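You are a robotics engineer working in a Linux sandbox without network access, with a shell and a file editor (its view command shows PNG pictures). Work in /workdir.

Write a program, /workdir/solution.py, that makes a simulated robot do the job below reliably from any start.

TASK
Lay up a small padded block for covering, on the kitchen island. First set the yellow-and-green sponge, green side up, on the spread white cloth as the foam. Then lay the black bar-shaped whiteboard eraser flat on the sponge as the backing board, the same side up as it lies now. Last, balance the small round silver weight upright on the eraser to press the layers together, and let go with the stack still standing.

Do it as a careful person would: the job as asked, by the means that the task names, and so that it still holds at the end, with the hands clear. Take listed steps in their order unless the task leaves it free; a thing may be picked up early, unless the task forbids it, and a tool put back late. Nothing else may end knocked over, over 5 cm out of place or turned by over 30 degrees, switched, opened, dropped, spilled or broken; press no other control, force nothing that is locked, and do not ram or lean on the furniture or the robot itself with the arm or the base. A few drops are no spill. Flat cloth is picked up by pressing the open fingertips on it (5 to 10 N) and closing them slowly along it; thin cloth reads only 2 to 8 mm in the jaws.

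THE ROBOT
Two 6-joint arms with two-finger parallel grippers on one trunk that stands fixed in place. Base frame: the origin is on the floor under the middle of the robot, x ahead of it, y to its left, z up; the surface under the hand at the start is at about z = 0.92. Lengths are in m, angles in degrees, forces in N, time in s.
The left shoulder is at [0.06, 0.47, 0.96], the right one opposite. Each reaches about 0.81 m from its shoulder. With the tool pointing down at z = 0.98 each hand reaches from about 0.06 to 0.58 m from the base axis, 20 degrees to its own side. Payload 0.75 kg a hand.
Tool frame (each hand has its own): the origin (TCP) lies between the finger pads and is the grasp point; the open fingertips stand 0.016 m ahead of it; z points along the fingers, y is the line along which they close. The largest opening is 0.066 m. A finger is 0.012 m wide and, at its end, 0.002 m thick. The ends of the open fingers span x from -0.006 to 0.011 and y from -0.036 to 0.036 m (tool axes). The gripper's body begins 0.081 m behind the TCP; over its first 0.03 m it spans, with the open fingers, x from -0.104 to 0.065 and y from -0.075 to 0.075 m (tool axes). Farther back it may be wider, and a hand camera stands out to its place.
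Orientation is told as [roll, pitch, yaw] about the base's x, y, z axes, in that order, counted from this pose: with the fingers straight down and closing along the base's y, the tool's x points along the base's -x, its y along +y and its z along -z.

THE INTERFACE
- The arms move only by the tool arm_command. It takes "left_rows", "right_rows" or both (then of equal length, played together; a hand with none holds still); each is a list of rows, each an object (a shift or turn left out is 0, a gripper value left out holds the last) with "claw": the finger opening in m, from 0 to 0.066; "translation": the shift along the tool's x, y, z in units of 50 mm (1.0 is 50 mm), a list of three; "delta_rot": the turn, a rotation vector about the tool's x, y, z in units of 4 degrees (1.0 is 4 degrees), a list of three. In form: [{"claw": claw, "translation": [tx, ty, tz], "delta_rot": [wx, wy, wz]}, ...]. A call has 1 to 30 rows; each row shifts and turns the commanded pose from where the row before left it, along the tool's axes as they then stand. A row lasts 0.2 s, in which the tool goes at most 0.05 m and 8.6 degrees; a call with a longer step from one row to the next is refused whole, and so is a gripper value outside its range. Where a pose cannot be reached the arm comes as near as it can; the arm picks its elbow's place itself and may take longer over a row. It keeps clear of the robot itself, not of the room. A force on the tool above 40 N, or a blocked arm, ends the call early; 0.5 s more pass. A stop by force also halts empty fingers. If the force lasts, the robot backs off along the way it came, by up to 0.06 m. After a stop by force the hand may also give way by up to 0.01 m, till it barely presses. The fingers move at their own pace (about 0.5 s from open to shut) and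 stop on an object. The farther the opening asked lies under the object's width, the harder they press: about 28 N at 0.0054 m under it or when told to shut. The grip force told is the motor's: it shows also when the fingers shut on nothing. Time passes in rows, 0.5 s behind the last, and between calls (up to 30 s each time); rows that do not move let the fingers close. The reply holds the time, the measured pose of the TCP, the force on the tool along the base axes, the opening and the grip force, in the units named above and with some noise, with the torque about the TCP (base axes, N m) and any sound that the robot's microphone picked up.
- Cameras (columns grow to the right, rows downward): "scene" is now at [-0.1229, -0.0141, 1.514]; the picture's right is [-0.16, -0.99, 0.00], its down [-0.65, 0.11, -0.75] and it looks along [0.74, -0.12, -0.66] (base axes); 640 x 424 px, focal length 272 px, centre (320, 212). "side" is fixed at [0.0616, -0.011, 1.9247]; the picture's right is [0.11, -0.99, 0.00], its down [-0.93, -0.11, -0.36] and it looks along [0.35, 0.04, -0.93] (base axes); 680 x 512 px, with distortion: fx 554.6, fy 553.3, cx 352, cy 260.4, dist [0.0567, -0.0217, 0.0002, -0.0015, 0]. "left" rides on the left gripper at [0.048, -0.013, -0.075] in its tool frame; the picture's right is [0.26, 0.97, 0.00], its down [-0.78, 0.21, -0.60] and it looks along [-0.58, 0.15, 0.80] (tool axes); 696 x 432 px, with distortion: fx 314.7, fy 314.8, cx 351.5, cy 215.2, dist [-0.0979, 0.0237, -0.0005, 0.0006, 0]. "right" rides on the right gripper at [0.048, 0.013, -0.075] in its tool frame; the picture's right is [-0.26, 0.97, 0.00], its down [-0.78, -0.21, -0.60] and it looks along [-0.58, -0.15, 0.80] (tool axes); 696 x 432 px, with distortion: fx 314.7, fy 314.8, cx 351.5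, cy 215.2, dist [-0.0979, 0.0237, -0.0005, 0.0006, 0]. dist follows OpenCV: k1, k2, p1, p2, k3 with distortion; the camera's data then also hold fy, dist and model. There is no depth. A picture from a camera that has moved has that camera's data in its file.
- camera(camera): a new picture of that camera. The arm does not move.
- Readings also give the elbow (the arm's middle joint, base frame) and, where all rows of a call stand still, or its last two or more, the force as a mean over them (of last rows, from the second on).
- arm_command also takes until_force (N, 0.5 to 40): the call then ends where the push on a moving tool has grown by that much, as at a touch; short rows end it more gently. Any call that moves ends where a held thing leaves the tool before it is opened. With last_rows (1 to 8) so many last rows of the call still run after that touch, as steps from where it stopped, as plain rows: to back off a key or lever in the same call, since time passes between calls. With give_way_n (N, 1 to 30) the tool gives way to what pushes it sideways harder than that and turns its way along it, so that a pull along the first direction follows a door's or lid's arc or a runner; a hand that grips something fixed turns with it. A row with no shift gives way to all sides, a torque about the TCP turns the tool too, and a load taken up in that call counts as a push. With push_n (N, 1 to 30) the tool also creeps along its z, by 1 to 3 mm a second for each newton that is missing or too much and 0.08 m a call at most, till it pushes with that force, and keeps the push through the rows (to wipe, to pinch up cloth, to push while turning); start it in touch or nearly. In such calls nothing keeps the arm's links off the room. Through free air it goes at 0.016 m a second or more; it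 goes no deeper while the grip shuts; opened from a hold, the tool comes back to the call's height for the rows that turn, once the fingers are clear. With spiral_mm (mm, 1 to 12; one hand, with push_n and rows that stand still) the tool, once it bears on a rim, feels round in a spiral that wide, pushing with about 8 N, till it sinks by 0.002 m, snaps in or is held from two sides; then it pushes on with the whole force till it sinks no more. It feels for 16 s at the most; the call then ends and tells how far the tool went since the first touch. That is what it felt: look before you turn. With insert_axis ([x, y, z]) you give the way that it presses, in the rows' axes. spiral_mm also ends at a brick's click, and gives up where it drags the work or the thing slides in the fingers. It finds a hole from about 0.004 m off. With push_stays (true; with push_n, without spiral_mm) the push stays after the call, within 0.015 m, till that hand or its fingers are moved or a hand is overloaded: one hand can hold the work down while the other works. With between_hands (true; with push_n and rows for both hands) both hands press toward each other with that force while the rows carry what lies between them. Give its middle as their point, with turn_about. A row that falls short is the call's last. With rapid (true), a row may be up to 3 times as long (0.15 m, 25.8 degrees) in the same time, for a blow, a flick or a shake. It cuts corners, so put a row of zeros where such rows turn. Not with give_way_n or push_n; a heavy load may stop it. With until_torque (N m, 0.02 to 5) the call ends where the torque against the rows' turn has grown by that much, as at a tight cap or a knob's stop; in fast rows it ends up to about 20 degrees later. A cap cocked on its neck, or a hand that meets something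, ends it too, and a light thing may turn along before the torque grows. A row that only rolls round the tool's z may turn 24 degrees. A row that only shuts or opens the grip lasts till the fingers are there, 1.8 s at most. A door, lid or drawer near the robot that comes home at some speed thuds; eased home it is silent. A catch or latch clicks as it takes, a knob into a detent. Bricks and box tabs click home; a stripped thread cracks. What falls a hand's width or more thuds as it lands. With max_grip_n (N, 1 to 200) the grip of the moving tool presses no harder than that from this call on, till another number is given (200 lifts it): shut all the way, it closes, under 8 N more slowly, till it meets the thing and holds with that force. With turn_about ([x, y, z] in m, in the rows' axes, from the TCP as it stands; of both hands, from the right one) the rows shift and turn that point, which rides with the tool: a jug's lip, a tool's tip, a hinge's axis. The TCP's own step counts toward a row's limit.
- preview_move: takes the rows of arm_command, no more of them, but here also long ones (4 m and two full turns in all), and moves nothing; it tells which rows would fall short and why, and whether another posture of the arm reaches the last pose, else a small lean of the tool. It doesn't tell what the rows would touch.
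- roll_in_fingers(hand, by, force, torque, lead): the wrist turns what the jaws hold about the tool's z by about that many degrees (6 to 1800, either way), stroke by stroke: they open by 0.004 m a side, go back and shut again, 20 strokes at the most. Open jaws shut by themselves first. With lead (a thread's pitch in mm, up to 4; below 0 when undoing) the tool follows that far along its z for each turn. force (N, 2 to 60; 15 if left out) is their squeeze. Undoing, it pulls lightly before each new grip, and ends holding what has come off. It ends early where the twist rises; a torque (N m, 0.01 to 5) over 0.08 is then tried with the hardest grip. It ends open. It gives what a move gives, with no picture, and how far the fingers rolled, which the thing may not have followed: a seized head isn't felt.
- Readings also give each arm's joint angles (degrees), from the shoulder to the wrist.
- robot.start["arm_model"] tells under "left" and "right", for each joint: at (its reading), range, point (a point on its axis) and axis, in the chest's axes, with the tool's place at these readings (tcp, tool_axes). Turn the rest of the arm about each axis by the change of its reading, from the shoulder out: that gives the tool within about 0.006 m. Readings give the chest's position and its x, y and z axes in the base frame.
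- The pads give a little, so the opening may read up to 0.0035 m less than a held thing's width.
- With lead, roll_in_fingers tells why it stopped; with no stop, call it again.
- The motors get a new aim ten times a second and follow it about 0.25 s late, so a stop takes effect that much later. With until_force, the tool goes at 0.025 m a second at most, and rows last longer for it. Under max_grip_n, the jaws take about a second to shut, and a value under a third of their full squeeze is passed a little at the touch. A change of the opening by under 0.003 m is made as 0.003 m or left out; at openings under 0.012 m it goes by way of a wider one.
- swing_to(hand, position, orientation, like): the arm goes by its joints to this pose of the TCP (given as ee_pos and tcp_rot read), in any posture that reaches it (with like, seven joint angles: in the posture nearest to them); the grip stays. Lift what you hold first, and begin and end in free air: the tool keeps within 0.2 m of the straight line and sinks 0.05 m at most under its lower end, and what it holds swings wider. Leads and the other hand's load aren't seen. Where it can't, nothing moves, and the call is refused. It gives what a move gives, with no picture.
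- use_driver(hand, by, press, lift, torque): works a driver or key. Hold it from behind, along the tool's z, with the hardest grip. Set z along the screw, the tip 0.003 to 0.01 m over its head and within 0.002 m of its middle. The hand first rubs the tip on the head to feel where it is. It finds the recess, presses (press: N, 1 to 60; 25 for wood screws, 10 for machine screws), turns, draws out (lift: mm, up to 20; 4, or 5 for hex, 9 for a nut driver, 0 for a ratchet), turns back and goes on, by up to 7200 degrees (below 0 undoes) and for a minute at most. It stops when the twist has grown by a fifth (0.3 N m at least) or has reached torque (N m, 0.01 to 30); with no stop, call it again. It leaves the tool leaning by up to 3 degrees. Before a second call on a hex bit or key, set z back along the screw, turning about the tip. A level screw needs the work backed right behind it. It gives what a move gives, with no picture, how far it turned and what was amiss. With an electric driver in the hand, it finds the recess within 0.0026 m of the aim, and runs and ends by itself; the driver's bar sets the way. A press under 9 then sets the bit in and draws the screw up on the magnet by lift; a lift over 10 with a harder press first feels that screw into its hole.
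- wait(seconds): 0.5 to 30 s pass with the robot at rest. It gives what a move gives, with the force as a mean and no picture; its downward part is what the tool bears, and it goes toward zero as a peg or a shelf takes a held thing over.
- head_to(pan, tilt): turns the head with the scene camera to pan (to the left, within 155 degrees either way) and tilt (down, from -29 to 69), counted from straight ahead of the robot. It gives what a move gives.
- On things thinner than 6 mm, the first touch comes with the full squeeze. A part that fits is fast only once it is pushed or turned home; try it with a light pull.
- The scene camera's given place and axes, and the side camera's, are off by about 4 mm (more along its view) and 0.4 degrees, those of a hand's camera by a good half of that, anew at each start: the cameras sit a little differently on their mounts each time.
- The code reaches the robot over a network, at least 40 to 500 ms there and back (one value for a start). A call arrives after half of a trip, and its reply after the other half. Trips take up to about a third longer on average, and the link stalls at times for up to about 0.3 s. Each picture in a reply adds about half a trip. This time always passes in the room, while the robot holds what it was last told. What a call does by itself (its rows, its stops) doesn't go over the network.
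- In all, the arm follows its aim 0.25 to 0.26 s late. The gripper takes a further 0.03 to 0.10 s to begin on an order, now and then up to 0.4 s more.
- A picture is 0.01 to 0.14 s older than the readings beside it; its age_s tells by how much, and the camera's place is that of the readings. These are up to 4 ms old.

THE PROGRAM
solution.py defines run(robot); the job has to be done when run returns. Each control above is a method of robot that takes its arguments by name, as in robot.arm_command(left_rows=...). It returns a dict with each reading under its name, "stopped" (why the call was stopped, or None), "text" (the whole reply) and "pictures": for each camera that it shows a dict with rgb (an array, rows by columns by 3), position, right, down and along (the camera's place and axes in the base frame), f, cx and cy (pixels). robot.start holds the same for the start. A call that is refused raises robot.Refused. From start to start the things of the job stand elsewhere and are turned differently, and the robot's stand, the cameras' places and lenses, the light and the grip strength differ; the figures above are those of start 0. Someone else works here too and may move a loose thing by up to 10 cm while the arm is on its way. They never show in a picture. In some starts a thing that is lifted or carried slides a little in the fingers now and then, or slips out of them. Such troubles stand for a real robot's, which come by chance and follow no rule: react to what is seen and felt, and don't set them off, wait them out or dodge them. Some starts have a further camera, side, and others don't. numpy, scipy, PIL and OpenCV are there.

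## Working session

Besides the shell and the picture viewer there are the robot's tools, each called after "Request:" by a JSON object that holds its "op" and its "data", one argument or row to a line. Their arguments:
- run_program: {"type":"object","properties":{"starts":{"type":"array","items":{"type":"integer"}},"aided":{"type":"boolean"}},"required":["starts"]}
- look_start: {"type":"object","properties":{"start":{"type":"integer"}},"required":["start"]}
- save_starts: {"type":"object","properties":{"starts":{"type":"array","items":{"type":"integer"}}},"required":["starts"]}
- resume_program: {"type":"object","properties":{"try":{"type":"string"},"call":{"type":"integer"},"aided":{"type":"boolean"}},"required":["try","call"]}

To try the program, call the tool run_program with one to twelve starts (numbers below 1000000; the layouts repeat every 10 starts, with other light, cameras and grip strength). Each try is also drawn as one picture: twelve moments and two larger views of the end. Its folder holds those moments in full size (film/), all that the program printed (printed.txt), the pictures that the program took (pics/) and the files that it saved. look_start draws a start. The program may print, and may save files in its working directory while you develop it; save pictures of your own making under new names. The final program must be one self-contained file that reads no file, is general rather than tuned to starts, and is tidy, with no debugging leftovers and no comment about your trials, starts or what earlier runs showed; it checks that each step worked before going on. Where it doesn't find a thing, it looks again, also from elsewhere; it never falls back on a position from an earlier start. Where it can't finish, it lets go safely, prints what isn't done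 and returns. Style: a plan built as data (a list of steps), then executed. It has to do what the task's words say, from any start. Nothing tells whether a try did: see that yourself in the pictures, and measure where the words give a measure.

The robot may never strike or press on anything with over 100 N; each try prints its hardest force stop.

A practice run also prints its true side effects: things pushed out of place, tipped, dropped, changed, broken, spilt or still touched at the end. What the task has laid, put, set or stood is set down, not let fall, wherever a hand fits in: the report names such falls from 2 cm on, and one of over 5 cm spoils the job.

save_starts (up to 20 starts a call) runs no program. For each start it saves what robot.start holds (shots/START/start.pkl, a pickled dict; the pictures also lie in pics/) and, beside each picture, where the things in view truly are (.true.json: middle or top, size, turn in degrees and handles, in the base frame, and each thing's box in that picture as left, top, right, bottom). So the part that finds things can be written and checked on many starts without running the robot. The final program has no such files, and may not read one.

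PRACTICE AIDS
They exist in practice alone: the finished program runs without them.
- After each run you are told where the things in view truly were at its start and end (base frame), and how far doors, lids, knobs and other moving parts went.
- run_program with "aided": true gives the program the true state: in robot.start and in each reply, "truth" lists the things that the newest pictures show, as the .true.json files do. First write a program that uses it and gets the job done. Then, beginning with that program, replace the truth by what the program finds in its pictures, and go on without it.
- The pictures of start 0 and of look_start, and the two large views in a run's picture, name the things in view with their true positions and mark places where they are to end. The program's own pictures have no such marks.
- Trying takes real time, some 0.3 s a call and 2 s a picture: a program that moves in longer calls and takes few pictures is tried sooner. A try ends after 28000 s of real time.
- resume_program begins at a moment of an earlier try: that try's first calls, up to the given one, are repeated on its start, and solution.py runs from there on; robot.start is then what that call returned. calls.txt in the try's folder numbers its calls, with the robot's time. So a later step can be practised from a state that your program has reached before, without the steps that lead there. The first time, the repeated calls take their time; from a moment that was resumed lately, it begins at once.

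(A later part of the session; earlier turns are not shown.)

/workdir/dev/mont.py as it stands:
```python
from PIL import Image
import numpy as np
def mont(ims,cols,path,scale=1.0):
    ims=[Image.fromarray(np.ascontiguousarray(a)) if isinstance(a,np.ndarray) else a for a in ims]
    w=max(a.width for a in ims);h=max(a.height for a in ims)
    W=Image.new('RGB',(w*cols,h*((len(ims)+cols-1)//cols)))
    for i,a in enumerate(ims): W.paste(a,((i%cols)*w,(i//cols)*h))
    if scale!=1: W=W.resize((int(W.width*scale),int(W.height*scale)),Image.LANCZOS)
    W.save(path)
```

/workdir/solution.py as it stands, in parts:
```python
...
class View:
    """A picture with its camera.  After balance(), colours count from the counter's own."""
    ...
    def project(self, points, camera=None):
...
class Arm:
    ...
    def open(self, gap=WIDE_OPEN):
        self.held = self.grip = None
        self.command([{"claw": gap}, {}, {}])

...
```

```bash
cd /workdir; cat dev/p3_arm.py dev/p4_plan.py
```

```text
# ------------------------------------------------------------------ the arms

SHOULDER = {"left": np.array([0.06, 0.47, 0.96]), "right": np.array([0.06, -0.47, 0.96])}
UPPER_ARM, FOREARM, HAND = 0.3059, 0.300, 0.200
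LONGEST_REACH = 0.602  # shoulder to wrist, short of a straight elbow
POINTING_DOWN = np.diag([-1.0, 1.0, -1.0])
WIDE_OPEN = 0.066

# One finger in the tool's frame, y counted outward from its pad.
FINGERTIP = lattice([-0.005, 0.008], [0, 0.003], [0.016])
BLADE = np.vstack([FINGERTIP, lattice([0.026], [0.024], [-0.046]), lattice([-0.03], [0.008, 0.026], [-0.055])])
KNUCKLE = np.vstack([lattice([0.026], [0.005, 0.024], [-0.046]), lattice([0.02], [0.007, 0.026], [-0.06])])
FINGER_EDGES = np.array([[[0.0156, 0.0178, -0.0195], [0.0077, 0.0028, 0.0178]],
                         [[0.0066, 0.0001, 0.0163], [-0.0033, 0.0001, 0.0152]],
                         [[-0.0008, -0.0001, 0.0174], [-0.0211, 0.0055, -0.0392]]])
PALM = np.vstack([lattice(np.linspace(-0.104, 0.065, 6), np.linspace(-0.075, 0.075, 5), [-0.081]),
                  lattice([-0.104, 0.065], np.linspace(-0.075, 0.075, 5), [-0.115]),
                  lattice([-0.05, 0.05], [-0.05, 0, 0.05], [-0.16, -0.2])])


def both_fingers(points, gap):
    return [(points + [0, gap / 2, 0]) * [1, side, 1] for side in (-1, 1)]


def finger_outline(gap):
    """Points on the fingers' silhouette, and its direction there."""
    parts = np.concatenate([np.linspace(0.08, 0.92, count) for count in (14, 5, 14)])[:, None]
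    edges = np.repeat(FINGER_EDGES, (14, 5, 14), axis=0)
    along = edges[:, 1] - edges[:, 0]
    return np.vstack(both_fingers(edges[:, 0] + parts * along, gap)), np.vstack([along * [1, -1, 1], -along])


def joints_for(side, tool):
    """Waist, upper arm's lean, elbow's bend and the three wrist angles; no bend means out of reach."""
    wrist = tool.pos - HAND * tool.rot[..., 2] - SHOULDER[side]
    cos_bend = np.clip(((wrist ** 2).sum(-1) - UPPER_ARM ** 2 - FOREARM ** 2) / (2 * UPPER_ARM * FOREARM), -1, 1)
    waist, bend = bearing(wrist), np.arccos(cos_bend)
    lean = (np.arctan2(distance(wrist, 0), wrist[..., 2])
            - np.arctan2(FOREARM * np.sin(bend), UPPER_ARM + FOREARM * cos_bend))
    m = (rot_z(waist) @ rot_y(lean + bend)).swapaxes(-1, -2) @ tool.rot
    return np.stack([waist, lean, bend, np.arctan2(m[..., 1, 2], m[..., 0, 2]),
                     np.arccos(np.clip(m[..., 2, 2], -1, 1)), np.arctan2(m[..., 2, 1], -m[..., 2, 0])], -1)


def tool_at(side, joints):
    upper = rot_z(joints[0]) @ rot_y(joints[1])
    fore = upper @ rot_y(joints[2])
    rot = fore @ rot_z(joints[3]) @ rot_y(joints[4]) @ rot_z(joints[5])
    return Pose(SHOULDER[side] + UPPER_ARM * upper[:, 2] + FOREARM * fore[:, 2] + HAND * rot[:, 2], rot)


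def joint_lag(joints, slack):
    """How far each joint rests off its command: slack is 0 after a forward move, 1 after a backward one."""
    tool = np.sin(joints[1] + joints[2] + joints[4])
    lever = UPPER_ARM * np.sin(joints[1]) + FOREARM * np.sin(joints[1] + joints[2]) + HAND * tool
    low = np.array([-0.12, 2.0 * lever - 0.56, 0.0, -0.16, 0.1 * tool - 0.2, -0.16])
    high = np.array([0.14, 2.75 * lever + 1.08, 0.75 - 0.5 * tool, 0.14, 0.2 * tool + 0.2, 0.16])
    return np.radians(low + slack * (high - low))


def stance_of(side, tool):
    """The wrist's distance and bearing from the shoulder, the tool's height and its three turns."""
    wrist = tool.pos - HAND * tool.rot[:, 2] - SHOULDER[side]
    turns = Rotation.from_matrix(rot_z(-bearing(wrist)) @ tool.rot @ POINTING_DOWN).as_euler("ZXY")
    return np.array([distance(wrist, 0), bearing(wrist), tool.pos[2], *turns])


def tools_in(side, stances):
    """The tool's poses for rows of stances, drawn in where they lie out of reach."""
    out, waist, height = stances[:, :3].T
    rot = rot_z(waist) @ Rotation.from_euler("ZXY", stances[:, 3:]).as_matrix() @ POINTING_DOWN
    up = height - HAND * rot[:, 2, 2] - SHOULDER[side][2]
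    out = np.minimum(out, np.sqrt(LONGEST_REACH ** 2 - up ** 2))
    return Pose(SHOULDER[side] + np.stack([out * np.cos(waist), out * np.sin(waist), up], 1) + HAND * rot[..., 2], rot)


class Arm:
    """One arm.  Its methods take and give true poses; `error` leads from the readings to them."""

    def __init__(self, robot, side):
        self.robot, self.side = robot, side
        self.slack = np.full(6, 0.5)
        self.error = Pose(np.zeros(3), np.eye(3))  # in axes that turn with the arm's bearing
        self.held, self.grip = None, None  # the thing in the jaws, and its pose in the tool's frame
        self.stone_colour = None
        self.read(robot.start)
        self.given_mount = self.reading.inverse() @ View(robot.start["pictures"][side]).camera
        self.mount_errors = []
        outward = np.sign(SHOULDER[side][1])
        self.rest = Pose(np.array([0.27, 0.62 * outward, 1.13]), rot_z(0.6 * outward) @ POINTING_DOWN)

    def read(self, reply):
        turn = Rotation.from_euler("xyz", reply[self.side + "_tcp_rot"], degrees=True).as_matrix()
        self.reading = Pose(np.array(reply[self.side + "_ee_pos"]), turn @ POINTING_DOWN)
        self.gap = reply[self.side + "_finger_gap"]
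        self.reply = reply #DEV

    def error_at(self, pos):
        axes = rot_z(bearing(pos - SHOULDER[self.side]))
        return Pose(axes @ self.error.pos, axes @ self.error.rot @ axes.swapaxes(-1, -2))

    @property
    def pose(self):
        error = self.error_at(self.reading.pos)
        return Pose(self.reading.pos + error.pos, error.rot @ self.reading.rot)

    def reading_for(self, pose):
        error = self.error_at(pose.pos - self.error_at(pose.pos).pos)
        return Pose(pose.pos - error.pos, error.rot.swapaxes(-1, -2) @ pose.rot)

    def learn(self, pose):
        """Take note that the tool truly stands at this pose."""
        axes = rot_z(bearing(self.reading.pos - SHOULDER[self.side]))
        self.error = Pose(axes.T @ (pose.pos - self.reading.pos), axes.T @ pose.rot @ self.reading.rot.T @ axes)

    @property
    def mount(self):
        """The hand camera's pose in the tool's frame, corrected by where it sees the fingers."""
        return self.given_mount.shifted(-np.median(self.mount_errors or [np.zeros(3)], axis=0))

    def picture(self):
        """A view from the hand, less the fingers."""
        view = View(self.robot.camera(camera=self.side)["pictures"][self.side])
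        self.reading = view.camera @ self.given_mount.inverse()
        if self.held is None and self.gap > WIDE_OPEN - 0.002:
            seen, support = fit_edges(view, -view.light, lambda _: finger_outline(self.gap), self.reading,
                                      np.array([0.003] * 3 + [0] * 3), (0.006, 0.003, 0.0015, 0.001), 0.15, 0.0004)
            if support > 0.7:
                self.mount_errors.append((self.reading.inverse() @ seen).pos)
            self.fsup=support #DEV
        view.camera = self.pose @ self.mount
        fingers = both_fingers(BLADE, self.gap) + both_fingers(KNUCKLE, self.gap)
        return view.without([self.pose.apply(part) for part in fingers], 0.001)

    def command(self, rows, **options):
        for first in range(0, len(rows), 30):
            reply = self.robot.arm_command(**{self.side + "_rows": rows[first:first + 30]}, **options)
            self.read(reply)
            if reply["stopped"]:
                raise Trouble(f"the {self.side} arm was stopped: {reply['stopped']}")

    def follow(self, stances, step):
        """Lead the tool through these stances, commanding ahead of the joints' sag and friction."""
        joints = joints_for(self.side, self.reading)
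        aim, rows = tool_at(self.side, joints - joint_lag(joints, self.slack)), []
        for ahead in joints_for(self.side, tools_in(self.side, stances)):
            self.slack = np.clip(self.slack - (ahead - joints) / np.radians(0.08), 0, 1)
            joints, move = ahead, aim.inverse() @ tool_at(self.side, ahead - joint_lag(ahead, self.slack))
            turn = vector_of(move.rot)
            parts = int(max(np.linalg.norm(move.pos) / min(1.5 * step, 0.048), np.linalg.norm(turn) / np.radians(8))) + 1
            for part in range(parts):
                rows.append({"translation": (turn_of(-turn * part / parts) @ move.pos / parts / 0.05).tolist(),
                             "delta_rot": (np.degrees(turn) / parts / 4).tolist()})
            aim = aim @ move
        self.command(rows + [{}])

    def way_to(self, goal, step):
        """Stances from here to the goal, in terms of the readings."""
        start, end = stance_of(self.side, self.reading), stance_of(self.side, self.reading_for(goal))
        length = max(np.linalg.norm(goal.pos - self.pose.pos), np.abs(end - start)[[1, 3, 4, 5]].max() / 3.5)
        return np.linspace(start, end, int(length / step) + 2)

    def move(self, goal, step=0.008):
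        """Go the short way to a pose nearby."""
        self.follow(self.way_to(goal, step)[1:], step)

    def trace(self, poses, step):
        self.follow(np.array([stance_of(self.side, self.reading_for(pose)) for pose in poses]), step)

    def travel(self, goal, headroom, step=0.025):
        """Go to a pose, rising wherever headroom(tool poses) falls below zero."""
        stances = self.way_to(goal, step)
        tools = tools_in(self.side, stances)
        error = self.error_at(tools.pos)
        lift = np.maximum(-headroom(Pose(tools.pos + error.pos, error.rot @ tools.rot)), 0)
        apart = np.abs(np.subtract.outer(*[np.arange(len(lift))] * 2))
        lifted = stances + np.outer((lift - 0.6 * step * np.maximum(apart - 1, 0)).max(1), np.eye(6)[2])
        self.follow(np.vstack([lifted, stances[-1:]]), step)

    def open(self, gap=WIDE_OPEN):
        self.held = self.grip = None
        self.command([{"claw": gap}, {}, {}])

    def shut(self, squeeze):
        self.command([{"claw": 0.0}, {}, {}], max_grip_n=squeeze)


# ------------------------------------------------------------------ choosing arm, grip and way

HAND_POINTS = np.vstack([PALM, *both_fingers(BLADE, WIDE_OPEN), *both_fingers(KNUCKLE, WIDE_OPEN)])
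HAND_MARGINS = np.where(np.arange(len(HAND_POINTS)) < len(PALM), 0.006, -0.002)
TIP = np.array([0.0015, 0.0, 0.016])  # midway between the fingertips
SPOTS = lattice(np.arange(0.3, 0.7, 0.03), np.arange(-0.39, 0.4, 0.03), [TOP])


@dataclass
class Leg:
    """One move of a thing by one arm; grip is the tool's pose in the thing's frame."""
    cost: float
    arm: Arm
    grip: Pose
    source: Pose
    target: Pose
    final: bool


def grips_for(thing, rolls=(0,)):
    """Grips on the thing, and what each costs.  A tilt above zero hangs the camera under the fingers."""
    tilt, roll, hold = lattice(np.radians(np.arange(-40, 66, 5)), np.radians(rolls), range(len(thing.holds.pos))).T
    rot = rot_x(roll) @ rot_y(-tilt) @ POINTING_DOWN
    grips = Pose(-rot @ (TIP - thing.inset * UP), rot)
    lowest = grips.apply(np.vstack(both_fingers(FINGERTIP, WIDE_OPEN)))[..., 2].min(1)
    grips = thing.holds[hold.astype(int)] @ grips.shifted(np.outer(thing.tip_height - lowest, UP))
    return grips, (tilt / 0.7) ** 2 + (tilt / 0.9) ** 4 + (roll / 0.25) ** 2


def drawn_back(tool, height):
    """The tool raised by this much, and drawn back along its tilt."""
    lean = tool.rot[:, 2] * [1, 1, 0] / tool.rot[2, 2]
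    return tool.shifted(height * (UP + lean / max(1.0, np.linalg.norm(lean) / 0.6)))


def headroom(tools, relief, points=HAND_POINTS, margins=HAND_MARGINS):
    """How far each pose of the tool keeps these points over what stands on the counter."""
    places = tools.apply(points)
    return (places[..., 2] - Counter.lookup(relief, places) - margins).min(-1)


def effort(arm, tools, relief):
    """How awkward each pose of the tool is to work at (infinite if it won't do), and the wrist's turn."""
    joints = np.degrees(joints_for(arm.side, arm.reading_for(tools.shifted(0.025 * UP))))
    bend, twist, pitch, turn = np.moveaxis(joints[..., 2:], -1, 0)
    cost = 3 * ramp(bend, 50, 15) ** 2 + ramp(np.abs(turn), 60, 170) ** 2 * 0.4 + ramp(pitch, 105, 120)
    able = (bend > 12) & (pitch > 15) & (pitch < 120) & (np.abs(twist) < 80) & (np.abs(turn) < 167)
    able[able] = headroom(tools[able], relief) > 0
    return np.where(able, cost, np.inf), np.radians(turn)


def leg_costs(arm, grips, sources, targets, relief):
    """The cost of a move from each source to each target with each grip."""
    poses, costs = grips
    take, turn_from = effort(arm, sources[:, None] @ poses, relief)
    put, turn_to = effort(arm, targets[:, None] @ poses, relief)
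    return take[:, None] + put + costs + 0.12 * (turn_from[:, None] - turn_to) ** 2


def best_leg(arm, grips, sources, targets, relief, extra, final):
    costs = leg_costs(arm, grips, sources, targets, relief) + extra[..., None]
    source, target, grip = np.unravel_index(costs.argmin(), costs.shape)
    return Leg(costs.min(), arm, grips[0][grip], sources[source], targets[target], final)


def choose_leg(arms, thing, goals, goal_costs, relief, room):
    """The thing's next move: straight to a goal, or to a free spot from which that is easier."""
    here = thing.pose @ standing(0, 0, 0, thing.ways)
    grips = grips_for(thing)
    legs = [best_leg(arm, grips, here, goals, relief, goal_costs, True) for arm in arms]
    if min(leg.cost for leg in legs) > 1.5:
        spots = SPOTS[(distance(SPOTS, thing.pose.pos) < 0.33) & (Counter.lookup(room, SPOTS) > 0.03)]
        yaws = np.radians(np.arange(0, 360, 20))
        stops = standing(*np.repeat(spots, len(yaws), 0).T, np.tile(yaws, len(spots)))
        onward = np.min([(leg_costs(arm, grips, stops, goals, relief).min(2) + goal_costs).min(1) for arm in arms], 0)
        alike = onward.reshape(len(spots), -1, len(yaws) // 2 if len(thing.turns) > 1 else 1)
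        onward = np.broadcast_to(alike.min(1, keepdims=True), alike.shape).ravel()
        space = Counter.lookup(room, stops.apply(thing.footprint)).min(1)
        onward = onward + 1.0 + 2 * distance(stops.pos, thing.pose.pos) + ramp(space, 0.05, 0.015)
        useful = np.isfinite(onward) & (space > 0.015)
        if useful.any():
            legs += [best_leg(arm, grips_for(thing, thing.rolls), here, stops[useful], relief, onward[useful], False)
                     for arm in arms]
    leg = min(legs, key=lambda leg: leg.cost)
    if not np.isfinite(leg.cost):
        raise Trouble(f"neither arm can bring the {thing.name} to its place")
    return leg
```

```bash
cd /workdir; cat dev/p5_job.py dev/devtail.py dev/sh.py
```

```text
# ------------------------------------------------------------------ the job

class Moved(Trouble):
    """A thing is in view, but no longer where the move was planned for."""


class Job:
    HEAD_LOOKS = ((0, 42), (12, 38), (-12, 46))

    def __init__(self, robot, things):
        self.robot, self.things = robot, things
        self.arms = [Arm(robot, side) for side in SHOULDER]
        self.counter = None
        self.head = None

    # ---- what is known

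    def below(self, thing):
        return self.things[:self.things.index(thing)]

    def others(self, thing):
        return [other for other in self.things if other is not thing and other.pose is not None]

    def relief(self, thing=None):
        """The height of what stands on the counter, this thing and the flat cloth left aside."""
        heights = np.where(self.counter.off_board < 0.012, TOP + BOARD_HEIGHT, TOP)
        for other in self.others(thing):
            if other.size[2] > 0.01:
                heights = np.where(other.beyond(CELLS) < 0.012, np.maximum(heights, other.top), heights)
        return heights

    def room(self, thing):
        """How far each place is from the other things, the board and the counter's rim."""
        return np.min([self.counter.inland - 0.02, self.counter.off_board]
                      + [other.beyond(CELLS) for other in self.others(thing)], 0)

    # ---- looking

    def head_view(self, look=0):
        if self.head != look:
            self.robot.head_to(pan=self.HEAD_LOOKS[look][0], tilt=self.HEAD_LOOKS[look][1])
            self.head = look
        view = View(self.robot.camera(camera="scene")["pictures"]["scene"])
        if self.counter is None:
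            self.counter = Counter(view)
        else:
            view.balance(self.counter.colour)
            if look == 0:
                self.counter.add(view)
        return view

    def hand_view(self, arm):
        """A picture from the hand.  Where it shows enough stone, it also tells where the hand is."""
        view = arm.picture()
        if arm.held:
            arm.held.pose = arm.pose @ arm.grip
        stone = view.without([thing.hull() for thing in self.others(None)], 0.003)
        arm.stone_colour = self.counter.colour_in(stone) or arm.stone_colour
        if arm.stone_colour is None:
            raise Trouble(f"the {arm.side} camera does not see the counter")
        view.balance(arm.stone_colour)
        if self.counter.register(stone):
            view.camera = stone.camera
            arm.learn(view.camera @ arm.mount.inverse())
            view.quality = stone.quality #DEV
        if arm.held:
            self.check_hold(arm, view)
        DEV.view(self, arm, view) #DEV
        return view

    def check_hold(self, arm, view):
        """Follow a thing that has slid in the fingers."""
        thing = arm.held
        thing.pose = arm.pose @ arm.grip
        seen = thing.fit(view, thing.pose, (0.004, 0.0005, 0.003, 0.01, 0.1, 0.01), 0.008)
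        DEV.held(arm, thing, seen) #DEV

    def find(self, thing, view):
        """Look for the thing where it was, then on the layer under it, then all over the counter."""
        below = self.below(thing)
        view = view.without([other.hull() for other in self.others(thing)
                             if other not in below or thing.pose is None or other.beyond(thing.pose.pos) > 0.01])
        pose = thing.pose and thing.fit(view, thing.pose)
        pose = pose or thing.search(view, self.counter, TOP)
        DEV.found(thing, view, pose) #DEV
        if pose and thing.pose:
            alike = pose @ standing(0, 0, 0, thing.ways)
            pose = alike[np.cos(alike.yaw - thing.pose.yaw).argmax()]
        return pose

    def track(self, arm, thing, within=0.015, must_see=True):
        """Measure the thing anew from the hand."""
        was, seen = thing.pose, self.find(thing, self.hand_view(arm))
        if seen is None and must_see:
            raise Trouble(f"the {thing.name} is not where it was")
        thing.pose = seen = seen or was
        if distance(seen.pos, was.pos) > within or np.cos(seen.yaw - was.yaw) < np.cos(0.3):
            raise Moved(f"the {thing.name} has been moved")

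    def survey(self):
        for arm in self.arms:
            self.park(arm)
        view = self.head_view()
        for thing in self.things:
            seen = self.find(thing, view)
            if seen is None or thing.pose is None or distance(seen.pos, thing.pose.pos) > 0.012:
                thing.pose = seen

    # ---- moving

    def travel(self, arm, goal):
        """Cross the counter well above all that stands on it; a load stays as low as is safe."""
        if self.counter is None:
            return arm.move(goal, 0.03)
        relief = self.relief(arm.held)
        if arm.held:
            points = np.vstack([HAND_POINTS, arm.grip.apply(arm.held.footprint)])
            arm.travel(goal, lambda tools: headroom(tools, np.maximum(relief, TOP + 0.015), points, 0.02), 0.02)
        else:
            arm.travel(goal, lambda tools: headroom(tools, np.maximum(relief, TOP + 0.03), HAND_POINTS, 0.03), 0.03)

    def park(self, arm):
        if np.linalg.norm(arm.pose.pos - arm.rest.pos) > 0.05:
            self.travel(arm, arm.rest)

    def steer(self, arm, thing, offset, slack, step, must_see):
        """Bring the tool to this pose in the thing's frame, looking after each move."""
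        for allowed in (1, 1, 1.5, 2):
            arm.move(thing.pose @ offset, step)
            self.track(arm, thing, must_see=must_see)
            now = thing.pose.inverse() @ arm.pose
            miss = np.append(now.pos - offset.pos, np.linalg.norm(vector_of(now.rot @ offset.rot.T)))
            DEV.miss(arm, miss) #DEV
            if (np.abs(miss) < allowed * np.array([*slack, 0.04])).all():
                return
        raise Trouble(f"the {arm.side} hand does not settle at the {thing.name}")

    def take(self, thing, leg):
        arm = leg.arm
        for other in self.arms:
            if other is not arm:
                self.park(other)
        thing.pose = leg.source
        self.travel(arm, thing.pose @ drawn_back(leg.grip, 0.065))
        self.track(arm, thing, 0.025)
        above = drawn_back(leg.grip, thing.size[2] - thing.tip_height + 0.008)
        self.steer(arm, thing, above, (0.005, 0.005, 0.008), 0.008, True)
        self.steer(arm, thing, leg.grip, (0.003, 0.003, 0.0025), 0.005, False)
        offset = (thing.pose.inverse() @ arm.pose).pos - leg.grip.pos
        arm.shut(thing.squeeze)
        DEV.say('gap', arm.gap, arm.reply[arm.side + '_gripper_force']) #DEV
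        if not thing.gaps[0] < arm.gap < thing.gaps[1]:
            raise Trouble(f"the fingers did not close on the {thing.name}")
        across = leg.grip.rot[:, 1]
        arm.held, arm.grip = thing, leg.grip.shifted(offset - across * (across @ offset)).inverse()
        arm.move(drawn_back(arm.pose, 0.03))
        self.hand_view(arm)

    def put(self, thing, leg, support=None):
        """Carry the thing to its target, which moves with the support, set it down and let go."""
        arm, target = leg.arm, leg.target
        seat = support and support.pose.inverse() @ target
        self.travel(arm, target @ drawn_back(leg.grip, 0.03))
        for height, slack in ((0.03, 0.0), (0.012, 1), (0.01, 1), (0.008, 1.5)):
            if height < 0.03:
                arm.move(target.shifted(height * UP) @ arm.grip.inverse())
            view = self.hand_view(arm)
            if support and support.size[2] > 0.01:
                support.pose = self.find(support, view) or support.pose
                target = support.pose @ seat
            DEV.miss(arm, np.append((target.inverse() @ thing.pose).pos - height * UP, 0)) #DEV
            if distance(thing.pose.pos, target.pos) < slack * thing.slack:
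                break
        for _ in range(2):
            arm.move(target.shifted(-0.003 * UP) @ arm.grip.inverse(), 0.003)
            DEV.miss(arm, np.append((target.inverse() @ arm.pose @ arm.grip).pos, 0)) #DEV
            if (arm.pose @ arm.grip).pos[2] < target.pos[2] + 0.001:
                break
        self.hand_view(arm) #DEV
        thing.pose = standing(*(arm.pose @ arm.grip).pos[:2], target.pos[2], target.yaw)
        arm.open()
        self.find(thing, self.hand_view(arm)) #DEV
        arm.move(drawn_back(arm.pose, 0.05), 0.008)
        thing.pose = self.find(thing, self.hand_view(arm)) or thing.pose

    # ---- one layer

    def goals(self, thing, support):
        """Where on the support the thing may go, and what each place costs."""
        if support.size[2] < 0.01:
            shoulder = min(SHOULDER.values(), key=lambda shoulder: distance(shoulder, support.pose.pos))
            yaw, turns = bearing(support.pose.pos - shoulder), np.radians([-30, -15, 0, 15, 30])
        else:
            yaw, turns = support.pose.yaw, np.radians([0] if len(thing.turns) > 1 else [-30, -15, 0, 15, 30])
        yaws = yaw + np.append(turns, turns + np.pi)
        return standing(*support.pose.pos[:2], support.top, yaws), np.tile(turns ** 2, 2)

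    def lay(self, thing, support):
        for _ in range(4):
            leg = choose_leg(self.arms, thing, *self.goals(thing, support), self.relief(thing), self.room(thing))
            DEV.leg(thing, leg) #DEV
            try:
                self.take(thing, leg)
                self.put(thing, leg, support if leg.final else None)
            except Moved as trouble:
                print(trouble)
                continue
            if leg.final:
                return


def run(robot):
    cloth, sponge, eraser, weight = things = [Cloth(), Sponge(), Eraser(), Weight()]
    job = Job(robot, things)
    for thing, support in [(sponge, cloth), (eraser, sponge), (weight, eraser)]:
        job.survey()
        job.lay(thing, support)
    job.survey()


import pickle, traceback
np.set_printoptions(precision=1,suppress=True,linewidth=200)
class Dev:
    n=0; log=[]; lines=[]; truth={}
    def say(s,*a):
        s.lines.append(' '.join(str(x) for x in a))
    def view(s,job,arm,v):
        s.n+=1
        s.log.append(dict(n=s.n,pic=s.lastpic,camera=(v.camera.pos,v.camera.rot),tool=(arm.pose.pos,arm.pose.rot),gap=arm.gap,side=arm.side,held=arm.held and arm.held.name,colour=arm.stone_colour,
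            things={t.name:(t.pose.pos,t.pose.rot) for t in job.things if t.pose},truth=dict(s.truth),clear=v.clear>0,marks=[]))
        s.say(f'#{s.n} {arm.side} reg',getattr(v,'quality',None),'err',arm.error.pos*1000,np.degrees(vector_of(arm.error.rot)),'bend',round(np.degrees(joints_for(arm.side,arm.reading)[2])),'gap',arm.gap)
    def mark(s,th,v,p,ok):
        if s.log and p is not None: s.log[-1]['marks'].append((v.project(p.apply(th.outline(v,p)[0])),ok))
    def held(s,arm,th,seen):
        s.say('   held',th.name,getattr(th,'last',None),seen and ((th.pose.inverse()@seen).pos*1000,np.degrees(vector_of(th.pose.rot.T@seen.rot))))
    def found(s,th,v,p):
        if v.rgb.shape[1]==640 and (not s.log or s.log[-1]['pic'] is not s.lastpic):
            s.n+=1; s.say(f'#{s.n} head'); s.log.append(dict(n=s.n,pic=s.lastpic,side='head',truth=dict(s.truth),clear=v.clear>-1,marks=[]))
        t=s.truth.get({'cloth':'dish cloth','eraser':'whiteboard eraser','weight':'napkin weight'}.get(th.name,th.name))
        s.say('   found',th.name,getattr(th,'last',None),p and (p.pos*1000,round(float(np.degrees(p.yaw)),1)),'vs truth',p and t and (p.pos-t['centre'])[:2]*1000, 'scores',getattr(th,'scores',None))
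        s.mark(th,v,p or getattr(th,'lastpose',None),p is not None); th.scores=None
    def miss(s,arm,m): s.say('   miss',m[:3]*1000,round(float(np.degrees(m[3])),1))
    def leg(s,th,leg):
        st=stance_of(leg.arm.side,leg.source@leg.grip); en=stance_of(leg.arm.side,leg.target@leg.grip)
        t=f'LEG {th.name} {'stack' if leg.final else 'shift'} {leg.arm.side} cost {leg.cost:.2f} yaw/roll/tilt {np.degrees(st[3:])} -> {np.degrees(en[3:])} to {leg.target.pos*1000}'
        s.say(t)
DEV=Dev()
class Spy:
    def __init__(s,r): s.r=r; s.start=r.start; s.Refused=r.Refused
    def __getattr__(s,k):
        f=getattr(s.r,k)
        def g(**a):
            out=f(**a)
            if k=='camera':
                DEV.lastpic=out['pictures'][a['camera']]
                DEV.truth.update({t['name']:t for t in out.get('truth') or []})
            if out.get('stopped'): DEV.say('STOPPED',out['stopped'])
            return out
        return g
_run=run; _print=print
def print(*a): DEV.say('PRINT',*a); _print(*a)
def run(robot):
    try: _run(Spy(robot))
    except Exception: print(traceback.format_exc()[-700:])
    finally:
        open('dev.txt','w').write('\n'.join(l for l in DEV.lines if not l.startswith('PRINT LEG')))
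        pickle.dump(DEV.log,open('log.pkl','wb'))
import sys,glob,pickle,cv2,numpy as np; sys.path.insert(0,'/workdir/dev')
from mont import mont
run=sorted(glob.glob(f'/workdir/runs/*{sys.argv[1]}'))[-1]; log=pickle.load(open(run+'/log.pkl','rb'))
idx=eval(sys.argv[2]); cols=int(sys.argv[3]) if len(sys.argv)>3 else 4; sc=float(sys.argv[4]) if len(sys.argv)>4 else 0.55
ims=[]
for i in idx:
    if i>len(log): continue
    e=log[i-1 if i>0 else i]; a=e['pic']['rgb'].copy()
    for uv,ok in e['marks']:
        for u in uv: cv2.circle(a,(int(round(u[0])),int(round(u[1]))),1 if e['side']!='head' else 0,(255,0,0) if ok else (255,0,255),-1)
    cv2.putText(a,str(e['n']),(5,30),0,1,(255,255,0),2); ims.append(a)
mont(ims,cols,'/workdir/pics/m0.png',sc)
```

```bash
cd /workdir; ls runs | tail -8; cat runs/020_start7/dev.txt | tail -45; python dev/sh.py start7 'range(-6,0)' 3 0.8
```

```text
018_start3
018_start7
018_start9
019_start0
019_start7
020_start5
020_start7
020_start9
#26 left reg (105, 105) err [-6.  13.8  0.8] [-1.5  1.3  1.2] bend 59 gap 0.0388
   miss [-5.   1.5 -5.8] 0.0
   held weight (0.92, 0.68, 0.99) (array([-2. ,  0.2,  3.3]), array([0.2, 2.6, 0. ]))
#27 left reg (98, 98) err [-6.1 13.8  0.4] [-1.5  1.3  1.2] bend 59 gap 0.0388
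   miss [0.1 0.3 9. ] 0.0
   miss [ 0.7  0.3 -2.2] 0.0
   held weight (0.97, 0.62, 1.0) (array([-2.1, -0.4,  3.3]), array([-0.1,  4.6,  0. ]))
#28 left reg (92, 92) err [-6.3 14.1  0.4] [-1.5  1.3  1.3] bend 61 gap 0.0388
#29 left reg (112, 112) err [-6.  14.1  0.4] [-1.5  1.3  1.3] bend 62 gap 0.0657
   found weight (0.9, 0.55, 1.0) (array([391.3,  89.6, 919.9]), -20.0) vs truth [5.3 8.6] scores None
#30 left reg (156, 156) err [-6.1 13.7  0.8] [-1.5  1.4  1.1] bend 56 gap 0.0657
   found weight (0.94, 0.79, 1.0) (array([391.3,  89.6, 920.2]), -20.0) vs truth [5.3 8.6] scores None
LEG weight stack right cost 1.01 yaw/roll/tilt [ -5.4   0.  -35. ] -> [-20.4   0.  -35. ] to [539.2 -74.1 981.5]
#31 right reg (121, 122) err [11.5  3.9  2.3] [ 2.2 -2.  -2.5] bend 58 gap 0.0661
   found weight (0.96, 0.83, 1.0) (array([391. ,  89.2, 920.5]), 55.0) vs truth [5.  8.2] scores None
#32 right reg (75, 75) err [11.4  3.6  2.4] [ 2.2 -1.9 -2.5] bend 55 gap 0.0661
   found weight (0.96, 0.77, 1.0) (array([390. ,  88.1, 921. ]), 55.0) vs truth [4.  7.1] scores None
   miss [ 2.4  0.5 -0.7] 0.4
#33 right reg (34, 34) err [11.6  3.   2.4] [ 2.3 -1.9 -2.5] bend 52 gap 0.0661
   found weight (0.75, 0.65, 1.0) (array([390.7,  89.1, 920.8]), 55.0) vs truth [4.7 8.1] scores None
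   miss [-0.2 -0.5  0.2] 0.1
gap 0.0384 25.4
   held weight (0.43, 0.8, 1.0) None
#34 right reg (53, 53) err [11.4  3.5  2.2] [ 2.3 -2.1 -2.3] bend 56 gap 0.0384
   held weight (0.46, 0.8, 1.0) None
#35 right reg (187, 195) err [10.6  6.3  1.8] [ 2.2 -2.3 -2.1] bend 55 gap 0.0384
   found eraser (1.0, 0.99, 0.5) (array([539. , -74.1, 955.2]), 22.5) vs truth [9.  8.9] scores None
   miss [-20.9   3.   -2.6] 0.0
   held weight (0.51, 0.78, 1.0) None
#36 right reg (161, 172) err [10.5  6.3  1.3] [ 2.2 -2.4 -2.1] bend 50 gap 0.0384
   found eraser (1.0, 0.96, 0.51) (array([538.6, -73.9, 954.8]), 22.7) vs truth [8.6 9.1] scores None
   miss [ 0.6 -0.7  4.9] 0.0
   miss [2.5 0.7 2.3] 0.0
   miss [ 0.9 -0.4 -0.1] 0.0
   held weight (0.55, 0.79, 1.0) None
#37 right reg (134, 145) err [10.4  6.1  1.3] [ 2.3 -2.4 -2.1] bend 53 gap 0.0384
#38 right reg (93, 108) err [10.6  5.9  1.5] [ 2.3 -2.3 -2.1] bend 53 gap 0.0661
   found weight (0.26, 0.78, 1.0) None vs truth None scores [0.49, 0.45, 0.35, 0.27]
#39 right reg (210, 220) err [10.4  6.3  1.7] [ 2.2 -2.4 -2. ] bend 54 gap 0.0661
   found weight (0.38, 0.75, 1.0) None vs truth None scores [0.52, 0.46, 0.41, 0.39]
#40 head
   found cloth (0.88, 0.97, 0.55) (array([533.8, -74. , 919.9]), 6.2) vs truth [10.8  8. ] scores None
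   found sponge (0.91, 0.97, 0.13) (array([537.6, -76.4, 924.7]), 23.6) vs truth [9.6 6.6] scores None
   found eraser (0.61, 0.75, 0.31) (array([547.3, -74.7, 954.8]), 21.2) vs truth [15.3  9.3] scores None
   found weight (0.38, 0.75, 1.0) (array([539.3, -73.9, 980.8]), 22.7) vs truth [4.3 8.1] scores None
```

View /workdir/pics/m0.png

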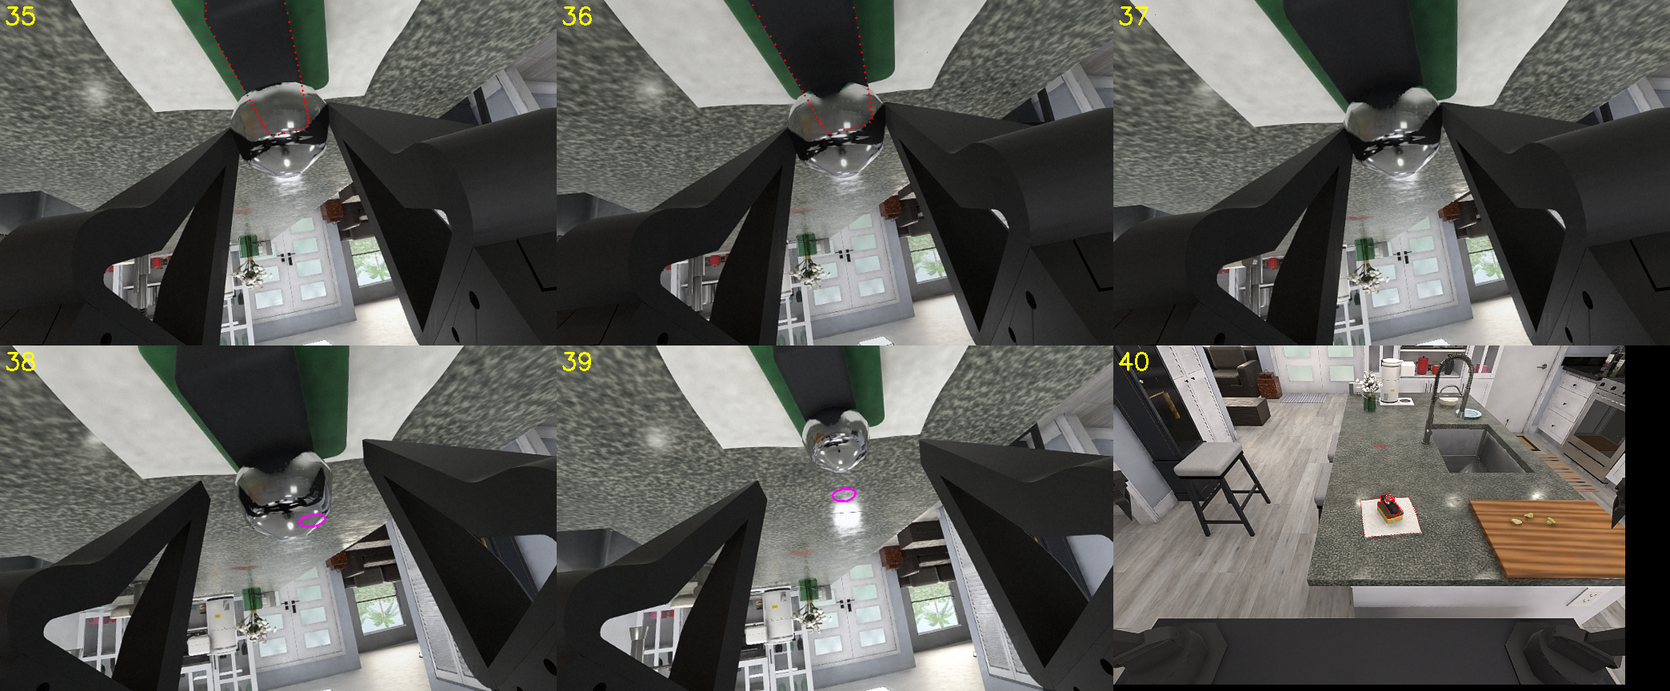

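```bash
cd /workdir; cat > dev/z1.py <<'E'
import sys,glob,pickle,cv2,numpy as np; sys.path.insert(0,'/workdir/dev'); sys.path.insert(0,'/workdir')
from mont import mont
import solution as S
ims=[]
for r in ['020_start7','020_start5','020_start9']:
    log=pickle.load(open(f'runs/{r}/log.pkl','rb'))
    heads=[e for e in log if e['side']=='head']
    for e in heads[-4:]:
        v=S.View(e['pic']); c=e['truth']['dish cloth']['centre']
        u=v.project(np.array(c)+[0,0,.03]).astype(int)
        a=e['pic']['rgb'][u[1]-40:u[1]+40,u[0]-50:u[0]+50]
        ims.append(cv2.resize(a,None,fx=4,fy=4,interpolation=cv2.INTER_CUBIC))
mont(ims,4,'/workdir/pics/m0.png',1)
E
python dev/z1.py; cat runs/020_start9/dev.txt | cut -c1-190 | tail -48
```

```text
#13 left reg (128, 128) err [ 3.6  4.6 -2.5] [ 2.1  1.  -2.3] bend 55 gap 0.066
   found eraser (0.98, 1.0, 0.97) (array([334. , -73.8, 920.1]), -59.2) vs truth [ 1.  -2.8] scores None
#14 left reg (67, 67) err [ 3.6  4.7 -2.6] [ 2.2  0.9 -2.3] bend 54 gap 0.066
   found eraser (0.95, 1.0, 1.0) (array([334.2, -73.8, 920.2]), -59.2) vs truth [ 1.2 -2.8] scores None
   miss [-1.3 -1.5 -0.3] 0.3
#15 left reg (28, 28) err [ 3.5  4.1 -2.2] [ 2.1  1.1 -2.3] bend 53 gap 0.066
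   found eraser (0.98, 0.99, 0.99) (array([334.2, -74. , 920.4]), -59.1) vs truth [ 1.2 -3. ] scores None
   miss [-0.8 -0.1  0.1] 0.2
gap 0.029 22.7
   held eraser (0.85, 0.98, 0.93) (array([-1.4,  0.2, -0.9]), array([0.1, 0.6, 0.3]))
#16 left reg (54, 54) err [ 3.4  4.4 -2. ] [ 2.   1.  -2.4] bend 53 gap 0.029
   held eraser (0.9, 0.99, 0.94) (array([-0.7,  0.2, -3.9]), array([-0.2,  0.3,  0.2]))
#17 left reg (123, 125) err [ 5.3  0.6 -2.2] [ 2.   1.  -2.4] bend 51 gap 0.029
   found sponge (0.72, 1.0, 0.06) (array([580.9, 165.8, 925.2]), -29.3) vs truth [ 2.9 -3.2] scores None
   miss [-13.6  -4.6  -1.1] 0.0
   held eraser (0.9, 0.99, 0.94) (array([-0.6,  0.3, -4. ]), array([-0.2,  0.4,  0.3]))
#18 left reg (87, 90) err [ 5.3  0.7 -2.2] [ 2.   1.  -2.4] bend 49 gap 0.029
   found sponge (0.83, 1.0, 0.1) (array([581.3, 165.9, 925.2]), -29.2) vs truth [ 3.3 -3.1] scores None
   miss [ 0.6 -0.8  3.5] 0.0
   miss [2.7 1.2 3.8] 0.0
   miss [ 0.1 -3.4 -6. ] 0.0
   held eraser (0.97, 0.96, 0.93) (array([-0.8,  0.1, -4. ]), array([-0. ,  0. ,  0.3]))
#19 left reg (44, 49) err [ 4.8  1.4 -2. ] [ 1.9  0.8 -2.7] bend 52 gap 0.029
#20 left reg (63, 71) err [ 5.6  0.6 -2. ] [ 1.9  0.9 -2.4] bend 52 gap 0.066
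   found eraser (0.67, 0.95, 0.97) (array([584.3, 163.3, 920.3]), 151.3) vs truth [10.3 -5.7] scores [0.9, 0.4]
#21 left reg (141, 164) err [ 5.4  1.4 -1.9] [ 1.9  0.9 -2.4] bend 52 gap 0.066
   found eraser (1.0, 0.99, 0.94) (array([582.1, 164.7, 920.3]), 152.2) vs truth [ 8.1 -5.3] scores [0.86, 0.31]
#22 head
   found cloth (0.32, 0.35, 0.7) None vs truth None scores [0.36, 0.29, 0.22]
   found sponge (1.0, 0.99, 1.0) (array([609.1, 233.1, 920. ]), 157.9) vs truth [12.1  0.1] scores [0.95]
   found eraser (0.98, 0.97, 0.9) (array([583.8, 169. , 920.3]), -27.8) vs truth [ 9.8 -1. ] scores None
   found weight None (array([390., 199., 920.]), 0.0) vs truth [-2. -3.] scores None
LEG weight stack left cost 3.61 yaw/roll/tilt [-73.2   0.  -55. ] -> [-37.4   0.  -55. ] to [582.1 164.7 946.3]
#23 left reg (186, 205) err [ 3.3 -4.5 -2.3] [ 1.2 -0.8 -2.6] bend 108 gap 0.066
   found weight (0.0, 0.22, 1.0) (array([ 624., -449.,  920.]), 0.0) vs truth [ 240. -572.] scores [0.63, 0.38, 0.36, 0.33]
PRINT the weight has been moved
PRINT Traceback (most recent call last):
  File "solution.py", line 1075, in run
    try: _run(Spy(robot))
         ~~~~^^^^^^^^^^^^
  File "solution.py", line 1029, in run
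    job.lay(thing, support)
    ~~~~~~~^^^^^^^^^^^^^^^^
  File "solution.py", line 1012, in lay
    leg = choose_leg(self.arms, thing, *self.goals(thing, support), self.relief(thing), self.room(thing))
  File "solution.py", line 809, in choose_leg
    raise Trouble(f"neither arm can bring the {thing.name} to its place")
<run_path>.Trouble: neither arm can bring the weight to its place
```

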